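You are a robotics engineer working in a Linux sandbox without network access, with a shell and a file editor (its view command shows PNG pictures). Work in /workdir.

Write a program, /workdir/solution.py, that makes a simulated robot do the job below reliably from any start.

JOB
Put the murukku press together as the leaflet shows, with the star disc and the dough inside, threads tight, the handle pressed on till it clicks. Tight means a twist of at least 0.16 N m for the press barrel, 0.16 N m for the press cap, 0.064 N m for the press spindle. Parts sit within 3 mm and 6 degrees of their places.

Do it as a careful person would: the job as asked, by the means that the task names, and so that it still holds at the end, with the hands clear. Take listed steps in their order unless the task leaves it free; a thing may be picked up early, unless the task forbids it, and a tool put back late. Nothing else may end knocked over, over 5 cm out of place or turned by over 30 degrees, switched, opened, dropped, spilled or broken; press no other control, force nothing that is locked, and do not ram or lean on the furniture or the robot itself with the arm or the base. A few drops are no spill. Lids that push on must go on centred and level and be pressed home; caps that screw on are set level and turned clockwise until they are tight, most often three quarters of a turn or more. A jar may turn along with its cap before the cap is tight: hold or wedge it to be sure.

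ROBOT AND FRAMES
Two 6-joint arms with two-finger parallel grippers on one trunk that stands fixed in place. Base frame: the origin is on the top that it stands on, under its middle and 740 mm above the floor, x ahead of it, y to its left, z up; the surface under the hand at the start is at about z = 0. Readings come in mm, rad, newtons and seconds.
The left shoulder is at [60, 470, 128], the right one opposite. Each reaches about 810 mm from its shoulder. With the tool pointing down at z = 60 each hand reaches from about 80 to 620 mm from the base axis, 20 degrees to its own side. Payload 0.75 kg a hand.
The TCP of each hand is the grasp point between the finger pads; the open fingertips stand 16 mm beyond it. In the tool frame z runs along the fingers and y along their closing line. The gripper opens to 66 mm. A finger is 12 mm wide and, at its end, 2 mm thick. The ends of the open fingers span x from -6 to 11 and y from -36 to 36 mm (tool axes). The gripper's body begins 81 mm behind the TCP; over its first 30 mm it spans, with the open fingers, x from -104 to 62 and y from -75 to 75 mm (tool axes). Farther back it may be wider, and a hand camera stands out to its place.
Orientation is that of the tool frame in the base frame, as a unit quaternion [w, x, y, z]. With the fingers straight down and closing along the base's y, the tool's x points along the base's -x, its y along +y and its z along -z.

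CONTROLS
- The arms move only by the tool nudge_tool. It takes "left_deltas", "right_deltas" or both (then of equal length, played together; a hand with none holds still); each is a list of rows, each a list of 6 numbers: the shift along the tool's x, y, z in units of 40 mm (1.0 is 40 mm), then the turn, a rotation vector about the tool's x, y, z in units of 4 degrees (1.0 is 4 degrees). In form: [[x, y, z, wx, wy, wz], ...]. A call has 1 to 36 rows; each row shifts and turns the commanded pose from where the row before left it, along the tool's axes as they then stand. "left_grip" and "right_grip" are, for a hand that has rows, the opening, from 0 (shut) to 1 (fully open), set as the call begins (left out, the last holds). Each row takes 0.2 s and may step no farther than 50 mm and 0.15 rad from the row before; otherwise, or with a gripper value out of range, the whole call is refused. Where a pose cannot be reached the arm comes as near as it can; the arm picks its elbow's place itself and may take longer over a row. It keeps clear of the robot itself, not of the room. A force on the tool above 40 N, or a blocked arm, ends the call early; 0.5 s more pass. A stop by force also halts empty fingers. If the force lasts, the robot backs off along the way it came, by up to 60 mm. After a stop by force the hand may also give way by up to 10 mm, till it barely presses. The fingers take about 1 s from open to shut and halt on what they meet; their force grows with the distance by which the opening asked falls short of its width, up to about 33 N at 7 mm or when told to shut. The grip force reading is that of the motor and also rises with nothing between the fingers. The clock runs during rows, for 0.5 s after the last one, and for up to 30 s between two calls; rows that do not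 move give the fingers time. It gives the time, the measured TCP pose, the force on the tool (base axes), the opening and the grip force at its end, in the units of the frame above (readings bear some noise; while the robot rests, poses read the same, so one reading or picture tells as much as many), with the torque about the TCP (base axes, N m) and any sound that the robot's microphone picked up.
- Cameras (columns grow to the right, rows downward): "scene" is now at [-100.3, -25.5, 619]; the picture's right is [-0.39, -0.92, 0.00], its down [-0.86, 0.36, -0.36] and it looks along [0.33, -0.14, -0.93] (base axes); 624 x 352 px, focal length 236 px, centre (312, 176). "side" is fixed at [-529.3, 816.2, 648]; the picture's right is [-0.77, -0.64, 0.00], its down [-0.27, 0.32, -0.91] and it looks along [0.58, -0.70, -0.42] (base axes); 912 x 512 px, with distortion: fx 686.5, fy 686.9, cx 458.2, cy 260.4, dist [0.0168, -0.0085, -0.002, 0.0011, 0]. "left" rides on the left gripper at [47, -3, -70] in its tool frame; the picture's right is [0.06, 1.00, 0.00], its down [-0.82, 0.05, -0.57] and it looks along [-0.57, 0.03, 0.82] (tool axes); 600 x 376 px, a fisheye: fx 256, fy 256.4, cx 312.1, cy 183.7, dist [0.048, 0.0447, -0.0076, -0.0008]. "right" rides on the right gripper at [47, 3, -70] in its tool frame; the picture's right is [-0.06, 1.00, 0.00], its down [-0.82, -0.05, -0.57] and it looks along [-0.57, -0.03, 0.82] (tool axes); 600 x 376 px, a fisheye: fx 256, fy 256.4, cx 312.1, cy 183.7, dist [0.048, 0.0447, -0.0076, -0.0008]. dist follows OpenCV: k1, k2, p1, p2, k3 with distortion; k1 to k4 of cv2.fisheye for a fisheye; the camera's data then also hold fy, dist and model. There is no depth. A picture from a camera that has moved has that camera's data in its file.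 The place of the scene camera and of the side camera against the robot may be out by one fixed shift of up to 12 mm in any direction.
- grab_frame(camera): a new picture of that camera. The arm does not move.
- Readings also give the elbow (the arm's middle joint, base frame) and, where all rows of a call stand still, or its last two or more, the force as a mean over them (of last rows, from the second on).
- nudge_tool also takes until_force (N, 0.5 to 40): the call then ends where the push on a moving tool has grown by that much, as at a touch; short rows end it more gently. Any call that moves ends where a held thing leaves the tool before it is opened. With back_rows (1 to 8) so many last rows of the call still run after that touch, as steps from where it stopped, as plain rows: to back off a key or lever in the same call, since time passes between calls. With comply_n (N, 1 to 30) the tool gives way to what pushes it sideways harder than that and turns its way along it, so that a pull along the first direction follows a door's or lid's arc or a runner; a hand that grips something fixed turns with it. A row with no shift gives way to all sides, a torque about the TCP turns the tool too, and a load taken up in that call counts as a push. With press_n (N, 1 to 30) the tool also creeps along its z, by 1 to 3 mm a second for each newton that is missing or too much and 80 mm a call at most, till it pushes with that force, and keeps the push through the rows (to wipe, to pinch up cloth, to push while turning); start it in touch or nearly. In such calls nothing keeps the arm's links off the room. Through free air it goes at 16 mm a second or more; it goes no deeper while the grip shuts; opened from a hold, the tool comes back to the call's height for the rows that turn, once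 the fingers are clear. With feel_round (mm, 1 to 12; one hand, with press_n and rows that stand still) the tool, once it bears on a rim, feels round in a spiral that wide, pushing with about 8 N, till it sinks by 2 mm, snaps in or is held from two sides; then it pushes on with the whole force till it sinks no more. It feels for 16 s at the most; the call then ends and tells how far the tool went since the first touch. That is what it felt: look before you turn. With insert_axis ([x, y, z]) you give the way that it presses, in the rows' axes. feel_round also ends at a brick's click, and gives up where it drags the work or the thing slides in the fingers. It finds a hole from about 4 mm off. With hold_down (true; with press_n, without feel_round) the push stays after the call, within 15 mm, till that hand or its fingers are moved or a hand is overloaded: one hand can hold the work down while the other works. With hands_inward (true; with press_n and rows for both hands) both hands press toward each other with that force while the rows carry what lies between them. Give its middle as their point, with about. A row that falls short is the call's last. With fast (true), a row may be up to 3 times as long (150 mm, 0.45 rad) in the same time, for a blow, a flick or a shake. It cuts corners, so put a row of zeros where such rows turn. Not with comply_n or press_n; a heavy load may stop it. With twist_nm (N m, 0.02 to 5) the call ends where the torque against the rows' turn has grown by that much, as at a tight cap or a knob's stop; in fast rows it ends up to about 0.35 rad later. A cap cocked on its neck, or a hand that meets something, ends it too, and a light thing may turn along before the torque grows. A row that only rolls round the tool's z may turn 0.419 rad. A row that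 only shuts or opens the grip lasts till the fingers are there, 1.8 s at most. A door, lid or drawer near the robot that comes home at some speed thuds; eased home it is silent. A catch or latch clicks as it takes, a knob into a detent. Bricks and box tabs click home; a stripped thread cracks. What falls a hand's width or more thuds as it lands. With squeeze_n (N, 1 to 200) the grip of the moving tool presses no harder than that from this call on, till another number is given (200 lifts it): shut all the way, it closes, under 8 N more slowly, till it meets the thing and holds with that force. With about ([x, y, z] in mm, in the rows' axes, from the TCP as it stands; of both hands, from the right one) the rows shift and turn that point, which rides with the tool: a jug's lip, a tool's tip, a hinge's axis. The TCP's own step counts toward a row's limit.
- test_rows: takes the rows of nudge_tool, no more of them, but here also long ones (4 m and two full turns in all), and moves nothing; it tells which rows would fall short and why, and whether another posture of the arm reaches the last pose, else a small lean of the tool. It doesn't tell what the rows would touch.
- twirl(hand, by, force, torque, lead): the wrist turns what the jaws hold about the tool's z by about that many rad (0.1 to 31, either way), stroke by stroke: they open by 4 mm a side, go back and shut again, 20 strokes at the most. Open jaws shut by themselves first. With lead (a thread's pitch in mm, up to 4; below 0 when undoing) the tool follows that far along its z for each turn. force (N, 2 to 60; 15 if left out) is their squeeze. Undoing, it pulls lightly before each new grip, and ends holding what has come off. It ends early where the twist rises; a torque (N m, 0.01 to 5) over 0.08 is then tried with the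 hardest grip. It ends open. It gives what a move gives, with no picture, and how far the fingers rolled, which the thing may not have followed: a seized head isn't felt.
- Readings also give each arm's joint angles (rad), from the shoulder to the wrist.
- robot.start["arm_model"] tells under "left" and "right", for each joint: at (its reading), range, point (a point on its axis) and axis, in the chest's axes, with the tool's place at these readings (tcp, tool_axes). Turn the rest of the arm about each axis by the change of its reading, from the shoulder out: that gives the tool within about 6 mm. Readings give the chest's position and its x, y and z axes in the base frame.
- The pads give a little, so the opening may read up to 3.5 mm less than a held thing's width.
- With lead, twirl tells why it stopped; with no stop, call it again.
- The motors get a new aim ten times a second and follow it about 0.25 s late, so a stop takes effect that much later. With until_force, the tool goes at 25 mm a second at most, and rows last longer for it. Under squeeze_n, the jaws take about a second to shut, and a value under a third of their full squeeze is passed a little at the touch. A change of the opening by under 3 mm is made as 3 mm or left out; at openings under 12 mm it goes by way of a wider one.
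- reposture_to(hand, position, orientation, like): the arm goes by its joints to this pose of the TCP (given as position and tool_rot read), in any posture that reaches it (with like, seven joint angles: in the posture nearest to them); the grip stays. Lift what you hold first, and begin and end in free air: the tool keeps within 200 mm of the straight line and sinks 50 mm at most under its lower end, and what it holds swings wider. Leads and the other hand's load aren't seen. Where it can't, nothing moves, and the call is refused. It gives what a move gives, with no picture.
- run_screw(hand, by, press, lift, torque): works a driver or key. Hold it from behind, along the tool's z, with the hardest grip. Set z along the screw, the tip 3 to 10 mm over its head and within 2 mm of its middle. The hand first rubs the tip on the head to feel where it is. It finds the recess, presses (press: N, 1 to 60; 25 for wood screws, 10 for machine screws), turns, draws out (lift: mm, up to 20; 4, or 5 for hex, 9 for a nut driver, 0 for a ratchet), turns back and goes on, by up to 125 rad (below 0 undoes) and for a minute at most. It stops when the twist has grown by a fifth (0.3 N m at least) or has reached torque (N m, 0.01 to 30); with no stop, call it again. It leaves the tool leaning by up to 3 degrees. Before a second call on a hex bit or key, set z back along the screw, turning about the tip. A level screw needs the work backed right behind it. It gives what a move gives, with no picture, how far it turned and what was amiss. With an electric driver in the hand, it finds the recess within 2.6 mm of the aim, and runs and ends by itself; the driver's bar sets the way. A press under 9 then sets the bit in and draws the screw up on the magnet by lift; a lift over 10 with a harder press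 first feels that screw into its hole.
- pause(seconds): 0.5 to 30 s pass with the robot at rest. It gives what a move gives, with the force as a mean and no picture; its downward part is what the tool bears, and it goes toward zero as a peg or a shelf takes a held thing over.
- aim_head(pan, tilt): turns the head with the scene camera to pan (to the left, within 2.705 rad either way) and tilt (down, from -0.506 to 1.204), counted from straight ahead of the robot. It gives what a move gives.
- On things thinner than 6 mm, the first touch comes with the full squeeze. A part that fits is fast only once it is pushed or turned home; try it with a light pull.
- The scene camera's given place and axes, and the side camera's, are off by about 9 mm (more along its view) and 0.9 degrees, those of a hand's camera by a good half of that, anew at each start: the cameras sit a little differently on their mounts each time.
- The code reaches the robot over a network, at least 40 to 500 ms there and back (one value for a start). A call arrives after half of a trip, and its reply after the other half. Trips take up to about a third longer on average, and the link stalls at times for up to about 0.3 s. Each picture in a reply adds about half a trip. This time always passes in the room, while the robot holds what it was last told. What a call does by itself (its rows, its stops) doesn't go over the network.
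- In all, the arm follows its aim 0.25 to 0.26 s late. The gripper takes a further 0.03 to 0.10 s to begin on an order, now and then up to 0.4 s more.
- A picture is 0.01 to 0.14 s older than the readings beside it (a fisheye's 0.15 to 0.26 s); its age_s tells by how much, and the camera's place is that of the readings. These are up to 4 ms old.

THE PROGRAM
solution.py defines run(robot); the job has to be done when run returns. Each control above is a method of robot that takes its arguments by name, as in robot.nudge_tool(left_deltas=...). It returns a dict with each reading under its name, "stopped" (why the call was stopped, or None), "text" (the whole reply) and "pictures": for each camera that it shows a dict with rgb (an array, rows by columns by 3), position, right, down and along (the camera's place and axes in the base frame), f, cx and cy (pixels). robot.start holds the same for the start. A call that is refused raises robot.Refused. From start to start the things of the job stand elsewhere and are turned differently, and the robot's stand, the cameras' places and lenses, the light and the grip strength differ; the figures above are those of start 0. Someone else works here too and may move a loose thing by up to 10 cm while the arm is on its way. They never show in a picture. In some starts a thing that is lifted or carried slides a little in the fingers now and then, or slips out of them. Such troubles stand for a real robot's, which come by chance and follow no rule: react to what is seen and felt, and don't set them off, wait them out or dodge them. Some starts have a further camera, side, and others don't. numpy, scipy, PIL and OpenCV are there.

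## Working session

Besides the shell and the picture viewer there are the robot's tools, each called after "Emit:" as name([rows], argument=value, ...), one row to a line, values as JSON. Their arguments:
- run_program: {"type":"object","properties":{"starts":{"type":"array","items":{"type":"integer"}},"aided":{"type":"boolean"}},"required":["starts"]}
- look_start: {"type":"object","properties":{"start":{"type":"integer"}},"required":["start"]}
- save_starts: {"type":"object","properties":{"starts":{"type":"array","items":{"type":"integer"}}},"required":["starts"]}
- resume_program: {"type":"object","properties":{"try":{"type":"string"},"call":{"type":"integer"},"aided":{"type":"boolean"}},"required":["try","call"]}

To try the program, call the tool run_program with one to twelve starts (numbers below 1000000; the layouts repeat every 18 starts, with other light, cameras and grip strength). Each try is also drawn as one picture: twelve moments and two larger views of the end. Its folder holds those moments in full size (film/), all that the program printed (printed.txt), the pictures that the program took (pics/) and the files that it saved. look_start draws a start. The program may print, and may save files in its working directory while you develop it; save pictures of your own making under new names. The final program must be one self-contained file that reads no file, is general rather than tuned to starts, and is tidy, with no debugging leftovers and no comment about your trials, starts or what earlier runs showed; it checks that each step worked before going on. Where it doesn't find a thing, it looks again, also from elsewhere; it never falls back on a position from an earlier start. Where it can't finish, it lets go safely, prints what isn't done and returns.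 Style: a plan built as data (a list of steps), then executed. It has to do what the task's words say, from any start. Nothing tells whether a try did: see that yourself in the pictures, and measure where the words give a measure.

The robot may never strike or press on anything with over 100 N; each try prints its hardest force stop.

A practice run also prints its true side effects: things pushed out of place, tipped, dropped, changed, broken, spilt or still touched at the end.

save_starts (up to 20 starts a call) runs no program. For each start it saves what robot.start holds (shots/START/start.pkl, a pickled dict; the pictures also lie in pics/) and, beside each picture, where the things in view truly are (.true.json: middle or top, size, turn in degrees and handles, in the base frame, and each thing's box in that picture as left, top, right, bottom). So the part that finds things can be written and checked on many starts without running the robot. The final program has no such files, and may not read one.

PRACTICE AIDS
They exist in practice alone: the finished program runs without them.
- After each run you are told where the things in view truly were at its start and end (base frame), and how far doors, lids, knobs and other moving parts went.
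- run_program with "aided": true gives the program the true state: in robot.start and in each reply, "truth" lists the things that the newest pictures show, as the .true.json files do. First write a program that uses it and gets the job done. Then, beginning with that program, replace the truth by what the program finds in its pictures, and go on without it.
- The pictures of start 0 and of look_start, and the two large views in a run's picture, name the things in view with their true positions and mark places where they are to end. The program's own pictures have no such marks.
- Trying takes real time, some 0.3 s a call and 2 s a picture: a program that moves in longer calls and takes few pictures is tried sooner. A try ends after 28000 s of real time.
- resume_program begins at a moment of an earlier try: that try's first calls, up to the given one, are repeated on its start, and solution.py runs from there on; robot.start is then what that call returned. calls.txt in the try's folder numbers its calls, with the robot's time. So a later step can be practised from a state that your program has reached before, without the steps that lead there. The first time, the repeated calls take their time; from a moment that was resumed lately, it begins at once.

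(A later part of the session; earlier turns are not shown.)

```bash
cd /workdir && cat src/60_arm.py
```

```text
# ---------------------------------------------------------------------------------------------
# Motion
# ---------------------------------------------------------------------------------------------

def row(a, b):
    """The nudge_tool row from one commanded pose to the next."""
    step = a.step_to(b)
    return [float(v) for v in np.r_[step[:3] @ a.R / 40, step[3:] @ a.R / (4 * DEG)]]


def eased(length, pace):
    """Shares of a way, row by row, that begin and end gently."""
    count = int(np.ceil(length / pace * np.pi / 2)) + 1
    return (1 - np.cos(np.pi * np.arange(1, count + 1) / count)) / 2


class Arm:
    """Moves one hand to true poses.

    A joint rests off its command by gravity and friction. That lag, after turning up and after
    turning down, is added to the command; what remains is corrected from the readings.
    """

    LAG = np.array([[-5.5, 3, 4, -2, -1.5, -3.5], [5.5, 0, 17, 2, 1.5, 3.5]]) / 1000
    LAG_PER_METRE = np.outer([10, 55], np.eye(6)[1]) / 1000
    STIFFNESS = np.array([43, 265, 227, 10, 37, 10]) * 1000
    LARGE = np.arange(6) < 3

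    def __init__(self, robot, world, side):
        self.robot, self.world, self.side = robot, world, side
        self.hand = world.hands[side]
        self.links = self.hand.links
        self.clockwise = np.sign(self.links.axes[5] @ self.links.tool.R[:, 2])
        self.reply = robot.start
        self.lose_step()

    def lag(self, angles):
        points = self.links.forward(angles)[1]
        return self.LAG + self.LAG_PER_METRE * norm((points[4] - points[1])[:2]) / 1000

    def lose_step(self):
        """The command has been set to the measured pose; the next free moves show it more exactly."""
        self.command = self.links.read - np.clip(0, *self.lag(self.links.read))

    def take_in(self, reply):
        self.reply = reply
        self.world.heard += reply["text"].partition("heard:")[2]
        for hand in self.world.hands.values():
            hand.take_readings(reply)

    def send(self, commands, **options):
        """Play joint commands as rows; tells why they were stopped, if so."""
        poses = [self.links.forward(command)[0] for command in [self.command, *commands]]
        rows, stopped = [row(a, b) for a, b in zip(poses, poses[1:])], None
        while rows and not stopped:
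            self.take_in(self.robot.nudge_tool(**{self.side + "_deltas": rows[:36]}, **options))
            rows, stopped = rows[36:], self.reply["stopped"]
            self.command = commands[len(commands) - len(rows) - 1]
            if stopped:
                self.lose_step()
            elif "out of reach" in self.reply["text"]:
                self.regain_step()
                raise Failed(f"the {self.side} arm fell short")
        if "left the tool" in (stopped or ""):
            self.hand.held_width = np.inf
        if self.hand.lost_hold:
            raise Failed(f"the {self.hand.held.name} slipped out of the {self.side} hand")
        return stopped

    def regain_step(self):
        """Command the arm to where it is."""
        position, orientation, angles = (self.reply[f"{self.side}_{key}"] for key in ("position", "tool_rot", "joint angles"))
        command = self.links.read
        self.take_in(self.robot.reposture_to(hand=self.side, position=position, orientation=orientation, like=angles))
        self.command = command

    def angles_for(self, pose, near=None):
        """The joint readings at which the tool truly has this pose, or None."""
        links = self.links
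        near = links.read if near is None else near
        angles = links.inverse((pose @ self.hand.own.inv()).shifted(-links.shift), near + links.offsets)
        if angles is None:
            return None
        angles = angles - links.offsets
        inside = (angles > links.limits[:, 0] + 0.05) & (angles < links.limits[:, 1] - 0.05)
        return angles if inside.all() and angles[2] > 0.28 else None

    def posture_for(self, pose):
        """As angles_for, but starting afresh from the plain elbow-up posture."""
        dx, dy = (pose.p - 200 * pose.R[:, 2] - self.links.points[0])[:2]
        waist = np.arctan2(dy, dx) * self.links.axes[0, 2]
        guess = np.array([waist, 0.1, 1.5, 0, 1.5, 0])
        guess[5] = (self.links.forward(guess)[0].step_to(pose)[3:] @ self.links.forward(guess)[2][5])
        return self.angles_for(pose, guess)

    def posture_over(self, point, roll=0.0):
        """Joint readings for the fingers straight down at a point, with a given roll of the wrist."""
        dx, dy = (point - self.links.points[0])[:2]
        angles = self.posture_for(hand_at(point, np.arctan2(dy, dx)))
        return None if angles is None else np.r_[angles[:5], roll]

    def pose_at(self, angles):
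        return self.links.forward(angles + self.links.offsets)[0].shifted(self.links.shift) @ self.hand.own

    def drive(self, path, free=True):
        """Go through a list of joint readings. Unless free, something may hold the tool back."""
        links, commands = self.links, [self.command]
        start = turned_at = links.read
        way = np.zeros(6)
        for angles in path:
            turning = abs(angles - turned_at) > 0.0008
            way[turning] = np.sign(angles - turned_at)[turning]
            turned_at = np.where(turning, angles, turned_at)
            up, down = self.lag(angles)
            commands.append(np.where(way > 0, angles - up, np.where(way < 0, angles - down, commands[-1])))
        if free:
            # Left at the verge of sliding, the large joints would creep on.
            commands += [commands[-1]] * 2 + [np.where(self.LARGE, angles - (up + down) / 2, commands[-1])]
        stopped = self.send(commands[1:])
        if stopped or (free and norm(np.array(self.reply[self.side + "_force"])) > 12):
            raise Failed(f"the {self.side} hand met something")
        if free:
            miss = links.read - path[-1]
            trust = np.where((abs(links.read - start) > 0.03) | (abs(miss) > 0.012), 0.85, 0.6)
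            self.command = self.command + miss * trust * (way != 0)

    def press(self, force, rows=3):
        """Bear down where the tool is, with no push to any side."""
        angles = self.links.read
        (up, down), J = self.lag(angles), self.links.rates(angles)[1]
        wrench = np.r_[self.reply[self.side + "_force"], 1000 * np.array(self.reply[self.side + "_torque"])]
        goal = angles - (up + down) / 2
        goal[1:3] = (self.command + wrench @ J / self.STIFFNESS)[1:3]
        goal[1] += (force > 0 and wrench[2] < 2) * (down - up)[1] / 2
        goal -= force * J[2] / self.STIFFNESS
        rows = max(rows, int(norm(goal - self.command) / 0.03))
        self.send([*np.linspace(self.command, goal, rows + 1)[1:], goal, goal])

    def turn(self, angle, pace, sink=0.0, **options):
        """Roll the tool clockwise and lower it by sink on the way."""
        change = np.zeros(6)
        change[1], change[5] = -sink / self.links.rates(self.links.read)[1][2, 1], self.clockwise * angle
        count = int(np.ceil(abs(angle) / pace))
        return self.send(np.linspace(self.command, self.command + change, count + 1)[1:], **options)

    def slide(self, goal, pace=12, free=True):
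        """Go straight to a pose."""
        start = self.hand.pose
        step, path = start.step_to(goal), [self.links.read]
        for share in eased(max(norm(step[:3]), norm(step[3:]) * pace / 0.11), pace):
            path.append(self.angles_for(start.moved(step * share), path[-1]))
            if path[-1] is None:
                raise Failed(f"the {self.side} arm cannot reach {goal.p.round()}")
        self.drive(path[1:], free)

    def settle(self, goal, within=1.0, tip=(0, 0, 0), height=1.5):
        """Bring the tool, or a point that rides with it, to a pose closely. Gives the miss."""
        for attempt in range(9):
            pose = self.hand.pose
            step, lever = pose.step_to(goal), pose.R @ tip
            miss = step[:3] + np.cross(step[3:], lever)
            slack = 1 + attempt / 4
            coarse = (abs(miss[2]) > height * slack or norm(miss[:2]) > 3.5 * slack
                      or norm(step[3:5]) > 1.2 * DEG * slack)
            turned = abs(step[5]) > 1.2 * DEG
            if attempt == 8 or not (coarse or turned or norm(miss[:2]) > within):
                return miss
            # The large joints stick, so the wrist takes over what is too fine for them.
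            J = self.links.rates(self.links.read + self.links.offsets)[1]
            J[:3] += np.cross(J[3:].T, lever).T
            weights = np.array([1, 1, 0.7, 40, 40, 20])
            J, wanted = J * weights[:, None], np.r_[miss, step[3:]] * weights
            turn = np.linalg.solve(J.T @ J + np.eye(6), J.T @ wanted)
            used = abs(turn) > np.array([3, 3, 3, 0, 0, 12]) / 1000
            used &= coarse | ~self.LARGE
            turn[:] = 0
            turn[used] = np.linalg.solve(J[:, used].T @ J[:, used] + np.eye(used.sum()), J[:, used].T @ wanted)
            self.drive([self.links.read + turn * share for share in eased(norm(miss), 6)])

    def reach(self, goal, within=1.0, pace=12, **tolerances):
        self.slide(goal, pace)
        return self.settle(goal, within, **tolerances)

    def grip(self, width, squeeze=200):
        self.send([self.command], **{self.side + "_grip": min(width / 66, 1.0), "squeeze_n": squeeze})
        self.send([self.command] * 2)
        return self.hand.width

    def gaps(self, angles, obstacles, width=None):
        """Distances of hand, forearm and load from the table and from each obstacle."""
        hand, pose = self.hand, self.pose_at(angles)
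        points = pose @ hand_shape(round(hand.width if width is None else width)).surface
        joints = self.links.forward(angles + self.links.offsets)[1] + self.links.shift
        forearm = np.linspace(joints[2], joints[4], 10)[:, None] + 35 * np.vstack([np.eye(3), -np.eye(3)])
        points = np.vstack([points, *forearm])
        if hand.held:
            points = np.vstack([points, pose @ hand.held.own @ hand.held.shape.surface])
        return np.array([points[:, 2].min()] + [shape.gap(at.local(points)) for shape, at in obstacles])

    def choose(self, options, but=(), width=None, roll=None, penalty=lambda key: 0):
        """Of some options, each a list of tool poses, the key of that with most room and least roll."""
        obstacles, best, chosen = self.world.obstacles(self.hand, but), np.inf, None
        for key in sorted(options, key=penalty):
            if penalty(key) > best:
                break
            postures = [self.posture_for(pose) for pose in options[key]]
            if all(angles is not None for angles in postures):
                gaps = np.min([self.gaps(angles, obstacles, width) for angles in postures], axis=0)
                rolled = postures[0][5]
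                cost = penalty(key) + (np.maximum(25 - gaps, 0) ** 2).sum() / 12 + 3 * abs(postures[0][3]) + (
                    2 * abs(rolled) + abs(rolled - self.links.read[5]) if roll is None else 3 * abs(rolled - roll))
                if gaps[0] > -2 and gaps[1:].min() > 0.5 and cost < best:
                    best, chosen = cost, key
        if chosen is None:
            raise Failed(f"no room for the {self.side} hand")
        return chosen

    def has_room(self, pose, room):
        angles = self.posture_for(pose)
        return angles is not None and self.gaps(angles, self.world.obstacles(self.hand)).min() > room

    def between(self, a, b):
        """Joint readings row by row from a to b."""
        poses = [self.links.forward(a + (b - a) * share)[0] for share in np.linspace(0, 1, 5)]
        steps = np.array([p.step_to(q) for p, q in zip(poses, poses[1:])])
        length = 4 * max(norm(steps[:, :3]).max() / 32, norm(steps[:, 3:]).max() / 0.125)
        return [a + (b - a) * share for share in eased(length, 1)]

    def travel(self, goal, margin=15):
        """Go to a pose, or to joint readings, by the shortest route that keeps clear of everything."""
        goal = self.posture_for(goal) if isinstance(goal, Pose) else goal
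        if goal is None:
            raise Failed(f"the {self.side} arm does not reach so far")
        obstacles, start = self.world.obstacles(self.hand), self.links.read

        def over(angles, rise):
            return angles if rise == 0 else self.angles_for(self.pose_at(angles).raised(rise), angles)

        nodes = {(end, rise): over(angles, rise) for end, angles in (("start", start), ("goal", goal))
                 for rise in (0, 25, 55, 90, 130, 180)}
        for x, y, z in itertools.product((-40, 130, 220), (130, 250), (170, 260)):
            nodes["via", x, y, z] = self.posture_over(np.array([x, SIDE[self.side] * y, z]), (start[5] + goal[5]) / 2)
        places = {key: self.pose_at(angles).p for key, angles in nodes.items() if angles is not None}
        ups, downs, vias = ([key for key in places if key[0] == kind] for kind in ("start", "goal", "via"))
        routes = [list(dict.fromkeys([("start", 0), up, *via, down, ("goal", 0)]))
                  for up in ups for down in downs for via in [()] + [(v,) for v in vias]]
        routes.sort(key=lambda route: sum(norm(places[a] - places[b]) + 30 for a, b in zip(route, route[1:])))
        ends = {key: self.gaps(nodes[key], obstacles).min() for key in (("start", 0), ("goal", 0))}

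        @functools.lru_cache(maxsize=None)
        def lack(a, b):
            """How much a leg comes nearer than it should; close to a tight end less is asked."""
            worst = 0.0
            for angles in self.between(nodes[a], nodes[b])[::-1]:
                place = self.pose_at(angles).p
                asked = min([margin] + [gap - 2 + 0.2 * norm(place - places[key]) for key, gap in ends.items()])
                worst = max(worst, asked - self.gaps(angles, obstacles).min())
                if worst > 0.6 * margin:
                    break
            return worst

        for allowed in (0, 0.3 * margin, 0.6 * margin):
            for route in routes:
                legs = list(zip(route, route[1:]))
                if all(lack(a, b) <= allowed for a, b in legs):
                    return self.drive([angles for a, b in legs for angles in self.between(nodes[a], nodes[b])])
        raise Failed(f"no clear way for the {self.side} hand to {places['goal', 0].round()}")
```

```bash
cd /workdir && sed -n 1,420p src/70_job.py
```

```text
# ---------------------------------------------------------------------------------------------
# Skills
# ---------------------------------------------------------------------------------------------

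class Part(typing.NamedTuple):
    """How a part is handled. Heights in the press are those of its underside over the table."""

    side: str           # the hand that fetches it, if it can
    grasp: float        # height of the TCP over its underside
    width: float
    squeeze: float
    lift: float         # straight up, to get it off where it stands
    support: str        # what it goes into or onto
    entry: float        # height at which it meets the support
    inside: float       # height below which it has surely gone in
    rest: float         # height at which it is let go, or begins to turn
    home: float         # height at the end
    turns: float = 0    # of its thread, till it is tight
    twist: float = 0    # N m that it is tightened with


PARTS = {
    "ring": Part("right", 19, 60, 200, 15, "", 0, 0, 0, 0),
    "disc": Part("left", 10, 49, 15, 18, "ring", 23, 23, 23, 4),
    "barrel": Part("left", 95, 50, 200, 15, "ring", 15, 13, 11, 7, 2, 0.25),
    "dough": Part("left", 72, 36, 4, 20, "barrel", 112, 108, 59, 7),
    "piston": Part("right", 36, 14, 25, 15, "barrel", 112, 108, 81, 77),
    "cap": Part("right", 18, 58, 200, 15, "barrel", 112, 109, 106, 102, 2, 0.25),
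    "spindle": Part("right", 86, 22, 200, 40, "cap", 128, 123.3, 121, 109, 3, 0.11),
    "handle": Part("right", 24, 17, 200, 28, "spindle", 210, 205, 199, 197),
}
# A part on its side is taken at this height on its axis, with the fingers at one of these angles to it.
TOPPLED_GRASPS = {"dough": (56, (45, 60)), "spindle": (80, (45, 60)), "handle": (6, (72, 90))}
YAWS = np.arange(-180, 180, 15) * DEG
WOUND = 2.9     # the wrist rolls this far to either side
CARRIED = 60    # lifted so far, a part clears all the low things on the table
BACK = Pose((-25, 0, 0))    # from there the hand's camera sees past what the fingers hold
PAD = Pose((3.8, 0, 0))     # the middle of the fingers' width


def headings(thing):
    return (0, np.pi) if SHAPES[thing.name].period else YAWS


def square(grasp):
    """Whether a tool pose in a part's axes points straight along the part."""
    return grasp.tilt > 165 * DEG


def withdrawn(pose, distance):
    return (pose @ Pose((0, 0, -distance))).raised(0.3 * distance)


def wedges():
    """Poses of the shut left fingers 1.5 mm before a wing, in the ring's axes, and their gaps to SWEEP."""
    fingers, face = Shape(0, hand_shape(0).solids[:6]), lattice(np.linspace(36, 62, 8), [-4], [2, 8, 14, 20])
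    for yaw, lean, roll in itertools.product((135, 150, 165, 180, 195), (44, 48), (-90, 90)):
        R = hand_at((0, 0, 0), yaw * DEG, lean * DEG).R @ rot(roll * DEG * EZ)
        pose = Pose((50, -4, 8) - R @ (3, 0, 16), R)
        while fingers.distance(pose.local(face)).min() < 1.5:
            pose = pose.shifted(-0.5 * EY)
        gap = SWEEP.gap(pose.raised(-107) @ hand_shape(0).surface)
        if gap > 4:
            yield pose, gap
            yield upright((0, 0, 0), np.pi) @ pose, gap


# The room that a hand needs to roll all the way round, with z up from its TCP.
SWEEP = Shape(0, [Tube(0, norm(np.maximum(abs(box.low), abs(box.high))[:2]), -box.high[2], -box.low[2])
                  for box in hand_shape(62).solids])
WEDGES = list(wedges())


class Job:
    """The skills that the plan calls on. Each can be called again after it has failed."""

    def __init__(self, robot):
        self.robot, self.world = robot, World(robot.start)
        self.arms = {side: Arm(robot, self.world, side) for side in SIDE}
        self.left, self.right, self.ring = self.arms["left"], self.arms["right"], self.world["ring"]
        self.wedged = None      # the left tool's pose in the ring's axes, while it holds the ring
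        self.turned = {}        # how far each part that sits on its thread has been turned
        self.origins = {}       # where each part was taken from
        self.picture = None     # the newest one

    @property
    def press(self):
        return self.world.group(self.ring)

    def in_press(self, thing):
        return self.ring.pose.inv() @ thing.pose

    # Looking

    def look(self, camera, *sought, data=None):
        """Take a picture into the belief; gives the things that it confirms."""
        self.picture = self.world.develop(camera, data or self.robot.grab_frame(camera=camera)["pictures"][camera])
        self.world.take_stock(self.picture)
        return self.world.update(self.picture, sought)

    def watch(self, arm, thing):
        """Look with a hand's camera; the thing has to be about where it was thought to be."""
        before, thing.missed = thing.pose.p, False
        seen = self.look(arm.side, thing)
        if thing.missed or norm(thing.pose.p - before) > 20:
            raise Failed(f"the {thing.name} is not where it was")
        return thing in seen

    def survey(self):
        """Find the things, and learn the arms' errors from a few views of them."""
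        self.look("scene", data=self.robot.start["pictures"]["scene"])
        for arm in self.arms.values():
            self.park(arm)
            self.look(arm.side)
        self.look("scene")
        for arm in (self.right, self.left):
            self.make_way(arm)
            self.go_near(arm, [(170, 130, 190)], (100, 120, 140))
            self.look(arm.side)

    def find(self, thing):
        """Look for a thing, from more and more places, until it is seen."""
        sides = sorted(SIDE, key=lambda side: side != PARTS[thing.name].side)
        views = [("scene", None, None)]
        if thing.base:
            x, y, _ = thing.pose.p
            views += [(side, (x, SIDE[side] * y, 160), yaws) for side in sides
                      for yaws in ((30, 60, 90), (-150, -120, -90))]
        views += [(side, place, (100, 130, 160)) for side in sides
                  for place in ((170, 130, 190), (90, 230, 230), (250, 280, 230), (150, 20, 230))]
        views.insert(3, ("scene", "parked", None))
        for camera, place, yaws in views:
            if thing.base and not thing.missed:
                return
            with contextlib.suppress(Failed):
                if place == "parked":
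                    for arm in self.arms.values():
                        self.park(arm)
                elif place:
                    self.make_way(self.arms[camera])
                    self.go_near(self.arms[camera], [place], yaws, 0)
                self.look(camera, thing)
                if thing.missed and place and thing.parent is self.world.belief:
                    self.world.seek_again(thing, self.picture, 400)
        if thing.base is None or thing.missed:
            raise Failed(f"the {thing.name} is nowhere to be seen")

    # Getting about

    def go_near(self, arm, places, yaws, within=25):
        """Go to one of some places, which are given for the left hand and mirrored for the right one."""
        sign = SIDE[arm.side]
        poses = [hand_at((x, sign * y, z), -sign * yaw * DEG) for x, y, z in places for yaw in yaws]
        if min(norm(pose.p - arm.hand.pose.p) for pose in poses) > within:
            arm.travel(arm.choose({pose: [pose] for pose in poses}))

    def park(self, arm):
        if arm is self.left:
            self.unwedge()
        self.go_near(arm, [(150, 270, 230), (200, 330, 230)], (70, 100))

    def make_way(self, arm):
        """Free an arm for other work; the other one parks, unless it holds the ring."""
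        if arm is self.left:
            self.unwedge()
            self.park(self.right)
        elif not self.wedged:
            self.park(self.left)

    def back_off(self, arm):
        """Rise until the hand and its load are in free air."""
        for _ in range(5):
            if arm.gaps(arm.links.read, self.world.obstacles(arm.hand)).min() > 15:
                break
            arm.slide(arm.hand.pose.raised(20), free=False)

    # Fetching and putting down

    def grasps(self, thing):
        """The tool poses, in a part's axes, that it can be taken with."""
        if thing.shape.rest.tilt == 0:
            return [hand_at(PARTS[thing.name].grasp * EZ, yaw, pitch * DEG)
                    for yaw in headings(thing) for pitch in (0, 25, -25)]
        height, angles = TOPPLED_GRASPS[thing.name]
        down = np.arctan2(*-thing.shape.rest.R[2, 1::-1])
        return [hand_at(height * EZ, down + turn, sign * angle * DEG) @ PAD.inv()
                for angle in angles for turn, sign in ((0, 1), (np.pi, -1))]

    def over_ground(self, pose, opening):
        """How far a tool has to draw back for its fingertips to clear the ground."""
        tips = pose @ lattice([-5, 11], np.outer([1, -1], [opening / 2 - 8, opening / 2, opening / 2 + 6]).ravel(), [16])
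        return max((self.world.ground(tips) + 1 - tips[:, 2]).max() / max(-pose.R[2, 2], 0.1), 0)

    def choose_grasp(self, thing, opening):
        """The arm that can best take a part, and a function for its pose at any distance from the grasp."""
        def goal(grasp, distance):
            pose = levelled(thing.pose @ grasp)
            return pose @ Pose((0, 0, -distance - self.over_ground(pose, opening)))

        def penalty(grasp):
            pose = thing.pose @ grasp
            return 25 * (not square(grasp)) + 150 * abs(pose.R[2, 1]) + 2 * self.over_ground(pose, opening)

        part, most = PARTS[thing.name], 8 if thing.name == "disc" else 15
        options = {grasp: [goal(grasp, 0), goal(grasp, 45), goal(grasp, 0).raised(part.lift + 15)]
                   for grasp in self.grasps(thing) if self.over_ground(levelled(thing.pose @ grasp), opening) < most}
        for arm in sorted(self.arms.values(), key=lambda arm: arm.side != part.side):
            if any(arm.posture_for(poses[2]) is not None for poses in options.values()):
                self.make_way(arm)
                with contextlib.suppress(Failed):
                    return arm, functools.partial(goal, arm.choose(options, [thing], opening, penalty=penalty))
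        raise Failed(f"neither hand can get at the {thing.name}")

    def fetch(self, thing):
        """Take a part up, unless it is held already. Gives the arm that holds it."""
        for arm in self.arms.values():
            if arm.hand.held is thing:
                return arm
        self.look("scene")
        self.find(thing)
        part, opening = PARTS[thing.name], min(PARTS[thing.name].width + 26, 66)
        arm, goal = self.choose_grasp(thing, opening)
        arm.grip(opening)
        overview = goal(150 - goal(0).p[2])
        if goal(0).p[2] < 80 and arm.has_room(overview, 15):
            arm.travel(overview)
            self.watch(arm, thing)
        arm.travel(goal(45))
        thing.unsettle(4, 3)
        seen = self.watch(arm, thing)
        arm.reach(goal(22), 1.5, height=3)
        thing.unsettle(1)
        if not (self.watch(arm, thing) or seen):
            thing.missed = True
            raise Failed(f"the {thing.name} cannot be made out")
        flat = thing.name == "disc" and thing.pose.p[2] < self.world.ground(circle(30, 0) + thing.pose.p).max() + 6
        arm.reach(goal(3 * flat), pace=8)
        thing.unsettle(1)
        self.watch(arm, thing)
        arm.settle(goal(3 * flat))
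        if flat:
            arm.slide(goal(-2), 3, free=False)
            arm.press(1)
        self.origins[thing] = thing.pose
        self.take_hold(arm, thing, opening)
        clear = arm.hand.pose.raised(CARRIED)
        arm.slide(clear if arm.has_room(clear, 12) else arm.hand.pose.raised(part.lift), 10)
        self.look(arm.side)
        return arm

    def take_hold(self, arm, thing, opening=66):
        part = PARTS[thing.name]
        if abs(arm.grip(0, part.squeeze) - part.width + 1) > 4:
            arm.grip(opening)
            raise Failed(f"the fingers missed the {thing.name}")
        arm.hand.hold(thing)

    def let_go(self, arm, opening=None):
        thing = arm.hand.release()
        arm.grip(opening or PARTS[thing.name].width + 8)
        return thing

    def put_down(self, arm, place):
        """Stand what the hand holds at a place outside the press."""
        thing = arm.hand.held
        lift = PARTS[thing.name].lift

        def goal(rise, yaw):
            return upright(place.p + rise * EZ, place.yaw + yaw) @ thing.own.inv()

        under = [other for other in self.world.known() if other.shape.distance(other.pose.local(place.p[None])) < 17]
        yaw = arm.choose({yaw: [goal(0, yaw), goal(lift, yaw)] for yaw in headings(thing)}, under)
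        arm.travel(goal(lift, yaw))
        self.look(arm.side)
        arm.reach(goal(lift - 8, yaw), tip=thing.own.p)
        arm.slide(goal(0, yaw), 4, free=False)
        arm.press(2)
        arm.press(0)
        pose = thing.pose
        self.let_go(arm)
        thing.put(upright((*pose.p[:2], place.p[2]), pose.yaw), spread(5, 0.3, 0.2, 4 * bool(thing.shape.period)))
        thing.as_found = True
        arm.slide(arm.hand.pose.raised(30), 8)
        self.watch(arm, thing)

    # Finding room for the work

    def suits(self, place, room):
        """Whether both hands can do their work on a press at a place, with some room to spare."""
        for arm, height in ((self.left, 206), (self.right, 256)):
            beyond = place.p + 1.6 * room * unit((place.p - arm.links.points[0]) * (1, 1, 0))
            if arm.posture_over(beyond + height * EZ) is None:
                return False
        around = self.world.standing(self.press + [self.world["barrel"]])
        swept = np.vstack([place.raised(height) @ SWEEP.surface for height in (103, 225)])
        return (all(shape.gap(at.local(swept)) > room for shape, at in around)
                and self.wedge_pose(place, room) is not None)

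    def make_room(self):
        """Leave the ring where it is if it can be worked on there, else move it no more than needed."""
        ring = self.ring
        self.find(ring)
        if ring.parent is self.world.belief and self.suits(ring.pose, 9):
            return
        now, around = ring.pose, self.world.standing([ring])
        needs = np.vstack([ring.shape.surface, circle(45, 5), circle(55, 40)])
        hands = [hand_at(PARTS["ring"].grasp * EZ, yaw) @ hand_shape(66).surface for yaw in (0, np.pi)]
        steps = sorted(lattice(*[np.arange(-150, 151, 10)] * 2, [0, -15, 15, -30, 30]), key=norm)
        for room, (dx, dy, turn) in itertools.product((15, 8), steps):
            place = upright((now.p[0] + dx, now.p[1] + dy, 0), now.yaw + turn * DEG)
            if all(all(shape.gap(at.local(place @ points)) > 10 for shape, at in around)
                   for points in (needs, *hands)) and self.suits(place, room):
                return self.put_down(self.fetch(ring), place)
        raise Failed("no place for the ring that both hands reach")

    # Putting parts into the press

    def bring(self, arm, thing):
        """Hold a part just over its place. Gives the tool's pose for any height of the part."""
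        part, ring = PARTS[thing.name], self.ring
        support, long = self.world[part.support], thing.name == "handle"
        self.look("scene")
        self.find(ring)

        def goal(height, yaw):
            return upright((*support.top[:2], ring.pose.p[2] + height), yaw + ring.pose.yaw * long) @ thing.own.inv()

        def lookout(yaw):
            pose = goal(part.entry + 22, yaw)
            return pose @ BACK @ Pose((0, 28 * long, 0)) if square(thing.own) else pose

        yaw = arm.choose({yaw: [goal(part.rest, yaw), lookout(yaw), goal(part.entry + 14, yaw)] for yaw in YAWS},
                         self.press, penalty=lambda yaw: 100 * (long and abs(wrap(yaw, np.pi)) > DEG),
                         roll=-WOUND * arm.clockwise if part.turns and self.can_turn(arm) else None)
        arm.travel(lookout(yaw))
        ring.unsettle(2, 2)
        seen = self.watch(arm, support)
        arm.reach(goal(part.entry + 12, yaw), 1.3, tip=thing.own.p, height=2.5)
        if support not in self.look(arm.side) and not seen:
            raise Failed(f"the {support.name} cannot be made out")
        arm.reach(goal(part.entry + 3, yaw), pace=5, tip=thing.own.p)
        self.look(arm.side)
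        arm.settle(goal(part.entry + 3, yaw), tip=thing.own.p)
        return lambda height: goal(height, yaw)

    def can_turn(self, arm):
        """Whether an arm can turn what it holds by rolling its wrist."""
        return arm is self.right and arm.hand.held.own.tilt > 172 * DEG

    def expect_in_press(self, thing, height, play):
        yaw = self.in_press(thing).yaw
        thing.put(upright(height * EZ, yaw), spread(play, play, play, 2 * bool(thing.shape.period)), self.ring)
        self.ring.unsettle(3.5, 6)

    def check_depth(self, arm, thing):
        self.ring.unsettle(1.5, 1)
        self.look(arm.side)
        if self.in_press(thing).p[2] > PARTS[thing.name].inside or thing.pose.tilt > 4 * DEG:
            raise Failed(f"the {thing.name} did not go in")

    def views_into_press(self, thing):
        """Look down on a part in the press from one side, then from another; yields what each view confirms."""
        part = PARTS[thing.name]
        arm = min(self.arms.values(), key=lambda arm: norm(arm.hand.pose.p - thing.top - 60 * EZ))
        height = max(part.entry + 45, part.home + thing.shape.height + 22)
        first = arm.hand.pose.yaw
        for yaws in (first + np.array([0, -0.5, 0.5]), first + np.array([2, -2, 1.3, -1.3])):
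            back = Pose() if thing.name == "disc" else BACK
            poses = [hand_at(self.ring.pose @ (height * EZ), yaw) @ back for yaw in yaws]
            arm.travel(arm.choose({pose: [pose] for pose in poses}, roll=arm.links.read[5]))
            yield self.look(arm.side, self.ring)

    def star_offset(self):
        """How far off the ring's axis the newest picture shows the star, were the disc lying flat."""
        points = lattice(*[spaced(-14, 14, 0.5)] * 2, [PARTS["disc"].home + 3])
        points = points[norm(points[:, :2]) < 14]
        pixels = self.picture.project(self.world.camera(self.picture).pose.local(self.ring.pose @ points))
        hole = self.picture.sample(self.picture.material("yellow|brass|bright"), pixels) < 0.5
        return norm(points[hole, :2].mean(0)) if 0.04 < hole.mean() < 0.35 else np.inf

    def inspect(self, thing):
        """Make sure that a part that has been let go sits in its place."""
        def at_home():
            place = self.in_press(thing)
            return abs(place.p[2] - PARTS[thing.name].home) < (7 if thing.name in ("dough", "piston") else 3)

        views = self.views_into_press(thing)
        if thing.name == "disc":
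            sits = all(self.star_offset() < 2 for _ in views)
        else:
            sits = any(thing in seen and at_home() for seen in views)
        if not sits:
            raise Failed(f"the {thing.name} does not sit in its place")

    def put_in(self, name):
        """Lower a loose part into the press as far as the fingers allow, and let it go."""
        part, thing = PARTS[name], self.world[name]
        if thing.parent is not self.ring:
            arm = self.fetch(thing)
            goal = self.bring(arm, thing)
            height = part.rest
            if not square(thing.own):
                fingers = thing.own.local(hand_shape(0).surface)
                height = self.world[part.support].shape.height + PARTS[part.support].home + 2
                height -= fingers[norm(fingers[:, :2]) < 40, 2].min()
            if part.inside < part.entry:
                arm.slide(goal(part.entry - 10), 4, free=False)
                self.check_depth(arm, thing)
            arm.slide(goal(height), 6, free=False)
            arm.press(0)
            self.let_go(arm)
            self.expect_in_press(thing, part.home, 2.5)
            thing.enclosed = name == "disc"
            arm.slide(arm.hand.pose.raised(max(part.entry - height, 0) + 25))
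        self.inspect(thing)
        thing.enclosed = True

    def set_on(self, name):
        """Set a part level on its thread or peg. A hand that can turn it keeps hold of it."""
        part, thing = PARTS[name], self.world[name]
```

```bash
cd /workdir && sed -n '421,$p' src/70_job.py
```

```text
        if thing not in self.turned:
            arm = self.fetch(thing)
            goal = self.bring(arm, thing)
            self.world.heard = ""
            arm.slide(goal(part.rest), 4, free=False)
            arm.press(4)
            arm.press(4)
            self.check_depth(arm, thing)
            self.turned[thing] = 0.0
            if not self.can_turn(arm):
                self.leave(arm)

    def leave(self, arm):
        """Let go of a part that sits on its thread or peg, and rise clear of it."""
        arm.press(0)
        thing = arm.hand.held
        part, slanting = PARTS[thing.name], not square(thing.own)
        self.let_go(arm, None if slanting else 66)
        share = min(self.turned[thing] / (2 * np.pi * part.turns), 1) if part.turns else 1
        self.expect_in_press(thing, part.rest + share * (part.home - part.rest), 0.3)
        pose = arm.hand.pose
        arm.slide(pose @ Pose((0, 0, -50)) if slanting else pose.raised(thing.shape.height + 20 - part.grasp), 8)

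    # Screwing

    def wedge_pose(self, place, least=2):
        """Where, in the ring's axes, the shut left fingers best keep a wing from turning clockwise."""
        arm, rated = self.left, {}
        obstacles = self.world.standing(self.press + [self.world["barrel"]])
        for pose, gap in WEDGES:
            points = np.vstack([withdrawn(place @ pose, back) @ hand_shape(0).surface for back in (0, 40)])
            room = min(shape.gap(at.local(points)) for shape, at in obstacles)
            angles = arm.posture_for(place @ pose) if room > least else None
            if angles is not None and arm.posture_for(withdrawn(place @ pose, 40)) is not None:
                rated[pose] = min(room / 2, gap) - 20 * max(0.6 - angles[4], 0)
        return max(rated, key=rated.get, default=None)

    def wedge(self):
        """Have the left fingers stand before a wing of the ring."""
        arm, ring = self.left, self.ring
        off = norm((ring.pose @ self.wedged).p - arm.hand.pose.p) if self.wedged else np.inf
        if off > 15:
            self.unwedge()
            pose = self.wedge_pose(ring.pose)
            if pose is None:
                raise Failed("no room to hold the ring's wing")
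            arm.grip(0, 10)
            arm.travel(withdrawn(ring.pose @ pose, 40))
            ring.unsettle(2, 5)
            self.watch(arm, ring)
            self.wedged = pose
            arm.reach(withdrawn(ring.pose @ pose, 15), 1.5, height=2)
            self.watch(arm, ring)
        if off > 5:
            arm.reach(ring.pose @ self.wedged, 1.5, pace=6)

    def unwedge(self):
        if self.wedged:
            self.wedged, pose = None, self.left.hand.pose
            aside = 8 * unit(np.cross(pose.p - self.ring.pose.p, EZ))
            self.left.slide(withdrawn(pose, 40).shifted(aside), free=False)

    def grip_in_press(self, thing, roll):
        """Take a centred grip from above on a part in the press, at about a given roll of the wrist."""
        arm, grasp = self.right, PARTS[thing.name].grasp

        def along(yaw):
            return yaw + wrap(thing.pose.yaw - yaw, np.pi) * bool(thing.shape.period)

        if arm.hand.width < 64:
            arm.grip(66)
        angles = arm.posture_over(thing.top + 20 * EZ, roll)
        if angles is not None:
            yaw = arm.pose_at(angles).yaw
            angles[5] -= (along(yaw) - yaw) * arm.clockwise
        arm.travel(angles)
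        self.watch(arm, thing)
        yaw = along(arm.hand.pose.yaw)
        arm.settle(hand_at(thing.top + 20 * EZ, yaw), 1.5, height=3)
        arm.reach(hand_at(thing.pose @ (grasp * EZ), yaw), 1.3, pace=6)
        self.take_hold(arm, thing)

    def stroke(self, thing):
        """Turn the held part as far as the wrist goes. Tells if the full twist was met."""
        arm, part = self.right, PARTS[thing.name]
        needed, resisted = 2 * np.pi * part.turns, False
        while (room := WOUND - arm.links.read[5] * arm.clockwise) > 0.1:
            # This also slackens the wrist, for the twist is counted from the start of each turn.
            arm.press(4)
            start, loose = arm.links.read[5], needed - 0.45 - self.turned[thing]
            slow = resisted or loose < 0.15
            angle = min(room, 1.25 if slow else loose)
            stopped = arm.turn(angle, 0.035 if slow else 0.15, (part.rest - part.home) * angle / needed,
                               twist_nm=part.twist if slow else part.twist / 2)
            self.turned[thing] += (arm.links.read[5] - start) * arm.clockwise
            if stopped and "torque" not in stopped:
                raise Failed("the right hand met something")
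            if stopped and slow:
                return True
            resisted = bool(stopped)
        return False

    def tighten(self, name):
        """Turn a part down its thread, stroke by stroke, while the left hand holds the ring."""
        arm, part, thing = self.right, PARTS[name], self.world[name]
        needed = 2 * np.pi * part.turns
        self.set_on(name)
        while self.turned[thing] < needed + 2.5 * np.pi:
            if self.wedged:
                self.look("left")
            self.wedge()
            if arm.hand.held is None:
                self.grip_in_press(thing, -WOUND * arm.clockwise)
            tight = self.stroke(thing)
            if tight and self.turned[thing] < needed - 0.7:
                break
            self.leave(arm)
            if tight:
                return
        self.take_off(thing)
        raise Failed(f"the {name} did not take its thread")

    def take_off(self, thing):
        """Undo a part that jams or spins idly, and lift it off its thread."""
        arm, part = self.right, PARTS[thing.name]
        left = min(self.turned[thing], 2 * np.pi * part.turns) + 0.5
        while left > 0.1:
            if arm.hand.held:
                self.leave(arm)
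            self.grip_in_press(thing, WOUND * arm.clockwise)
            angle = min(left, 2 * WOUND)
            arm.turn(-angle, 0.15, (part.home - part.rest) * angle / (2 * np.pi * part.turns))
            left -= angle
            self.turned[thing] = max(left - 0.5, 0)
        del self.turned[thing]
        arm.slide(arm.hand.pose.raised(part.entry - part.rest + 12), 4, free=False)

    # The handle

    def push(self, forces):
        """Bear down harder and harder. Tells if something was heard to snap home."""
        for force in forces:
            if "snap" not in self.world.heard:
                self.right.press(force)
        return "snap" in self.world.heard

    def press_home(self, name):
        """Press the handle on, in line with the ring's wings, till it clicks."""
        arm, thing = self.right, self.world[name]
        self.set_on(name)
        if "snap" not in self.world.heard:
            self.wedge()
            if arm.hand.held is None:
                self.grip_in_press(thing, 0)
            for _ in range(3):
                self.look("left")
                skew = wrap(self.in_press(thing).yaw, np.pi)
                if abs(skew) > 2 * DEG and "snap" not in self.world.heard:
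                    arm.turn(skew, max(abs(skew) / 8, 0.02))
                    self.look("right")
                else:
                    break
            self.push((7, 10, 13))
        if arm.hand.held:
            self.leave(arm)
        if "snap" not in self.world.heard:
            # The bar would slide through the grip, so the shut fingertips do the rest.
            def goal(rise, yaw):
                return hand_at(thing.top + (16 + rise) * EZ, thing.pose.yaw + yaw) @ PAD.inv()

            yaw = arm.choose({yaw: [goal(12, yaw)] for yaw in (np.pi / 2, -np.pi / 2)}, self.press, 0)
            arm.slide(Pose(goal(12, yaw).p, arm.hand.pose.R))
            arm.travel(goal(12, yaw))
            self.watch(arm, thing)
            arm.grip(0)
            arm.reach(goal(4, yaw), pace=5)
            arm.slide(goal(-1, yaw), 3, free=False)
            snapped = self.push((5, 10, 15, 19, 23, 27, 31, 35))
            arm.press(0)
            arm.slide(arm.hand.pose.raised(15), 6)
            arm.grip(66)
            if not snapped:
                raise Failed(f"the {name} did not click")
        thing.loosen(spread(0.5, 1.5, 1, 3))
        self.inspect(thing)

    # Ending, and getting over trouble

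    def withdraw(self):
        for arm in (self.right, self.left):
            self.park(arm)

    def note_drop(self, arm):
        """A part that slipped out over its place may be in it; otherwise it has to be found."""
        thing = arm.hand.release()
        part, pose = PARTS[thing.name], thing.pose
        if part.support and norm(self.in_press(thing).p[:2]) < 5:
            self.expect_in_press(thing, part.rest if part.turns else part.home, 1.5)
            if part.turns or thing.name == "handle":
                self.turned.setdefault(thing, 0.0)
        else:
            place = upright((*pose.p[:2], self.world.ground(pose.p[None])[0]), pose.yaw)
            thing.put(place, spread(6, 6, 3, 6 * bool(thing.shape.period)))
            thing.as_found = thing.missed = thing.fallen = True
        arm.grip(66)

    def recover(self):
        """Get both hands into free air, and see how things stand."""
        for arm in self.arms.values():
            if arm.hand.lost_hold:
                self.note_drop(arm)
            elif arm.hand.held in self.turned:
                self.leave(arm)
        self.unwedge()
        for arm in self.arms.values():
            self.back_off(arm)
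        self.look("scene")

    def give_up(self):
        """Put back whatever is still held, and take the hands away."""
        for arm in self.arms.values():
            with contextlib.suppress(Failed, self.robot.Refused):
                if arm.hand.held:
                    self.put_down(arm, self.origins[arm.hand.held])
                self.park(arm)


# ---------------------------------------------------------------------------------------------
# The plan
# ---------------------------------------------------------------------------------------------

PLAN = [
    ("find the parts", Job.survey),
    ("stand the ring where both hands reach it", Job.make_room),
    ("lay the star disc into the ring", Job.put_in, "disc"),
    ("set the barrel into the ring", Job.set_on, "barrel"),
    ("tighten the barrel", Job.tighten, "barrel"),
    ("put the dough into the barrel", Job.put_in, "dough"),
    ("put the piston onto the dough", Job.put_in, "piston"),
    ("set the cap onto the barrel", Job.set_on, "cap"),
    ("tighten the cap", Job.tighten, "cap"),
    ("set the spindle into the cap", Job.set_on, "spindle"),
    ("tighten the spindle", Job.tighten, "spindle"),
    ("set the handle onto the spindle", Job.set_on, "handle"),
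    ("press the handle on till it clicks", Job.press_home, "handle"),
    ("take the hands away", Job.withdraw),
]
ATTEMPTS = 6


def carry_out(job, title, skill, *arguments):
    """Do one step of the plan, trying again after trouble. Tells if it was done."""
    for _ in range(ATTEMPTS):
        try:
            skill(job, *arguments)
            return True
        except (Failed, job.robot.Refused) as trouble:
            print(f"{title}: {trouble}")
            with contextlib.suppress(Failed, job.robot.Refused):
                job.recover()
    return False


def run(robot):
    job = Job(robot)
    for number, step in enumerate(PLAN):
        if not carry_out(job, *step):
            job.give_up()
            print("Not done:", "; ".join(title for title, *_ in PLAN[number:]))
            return
    print("The press is assembled.")
```

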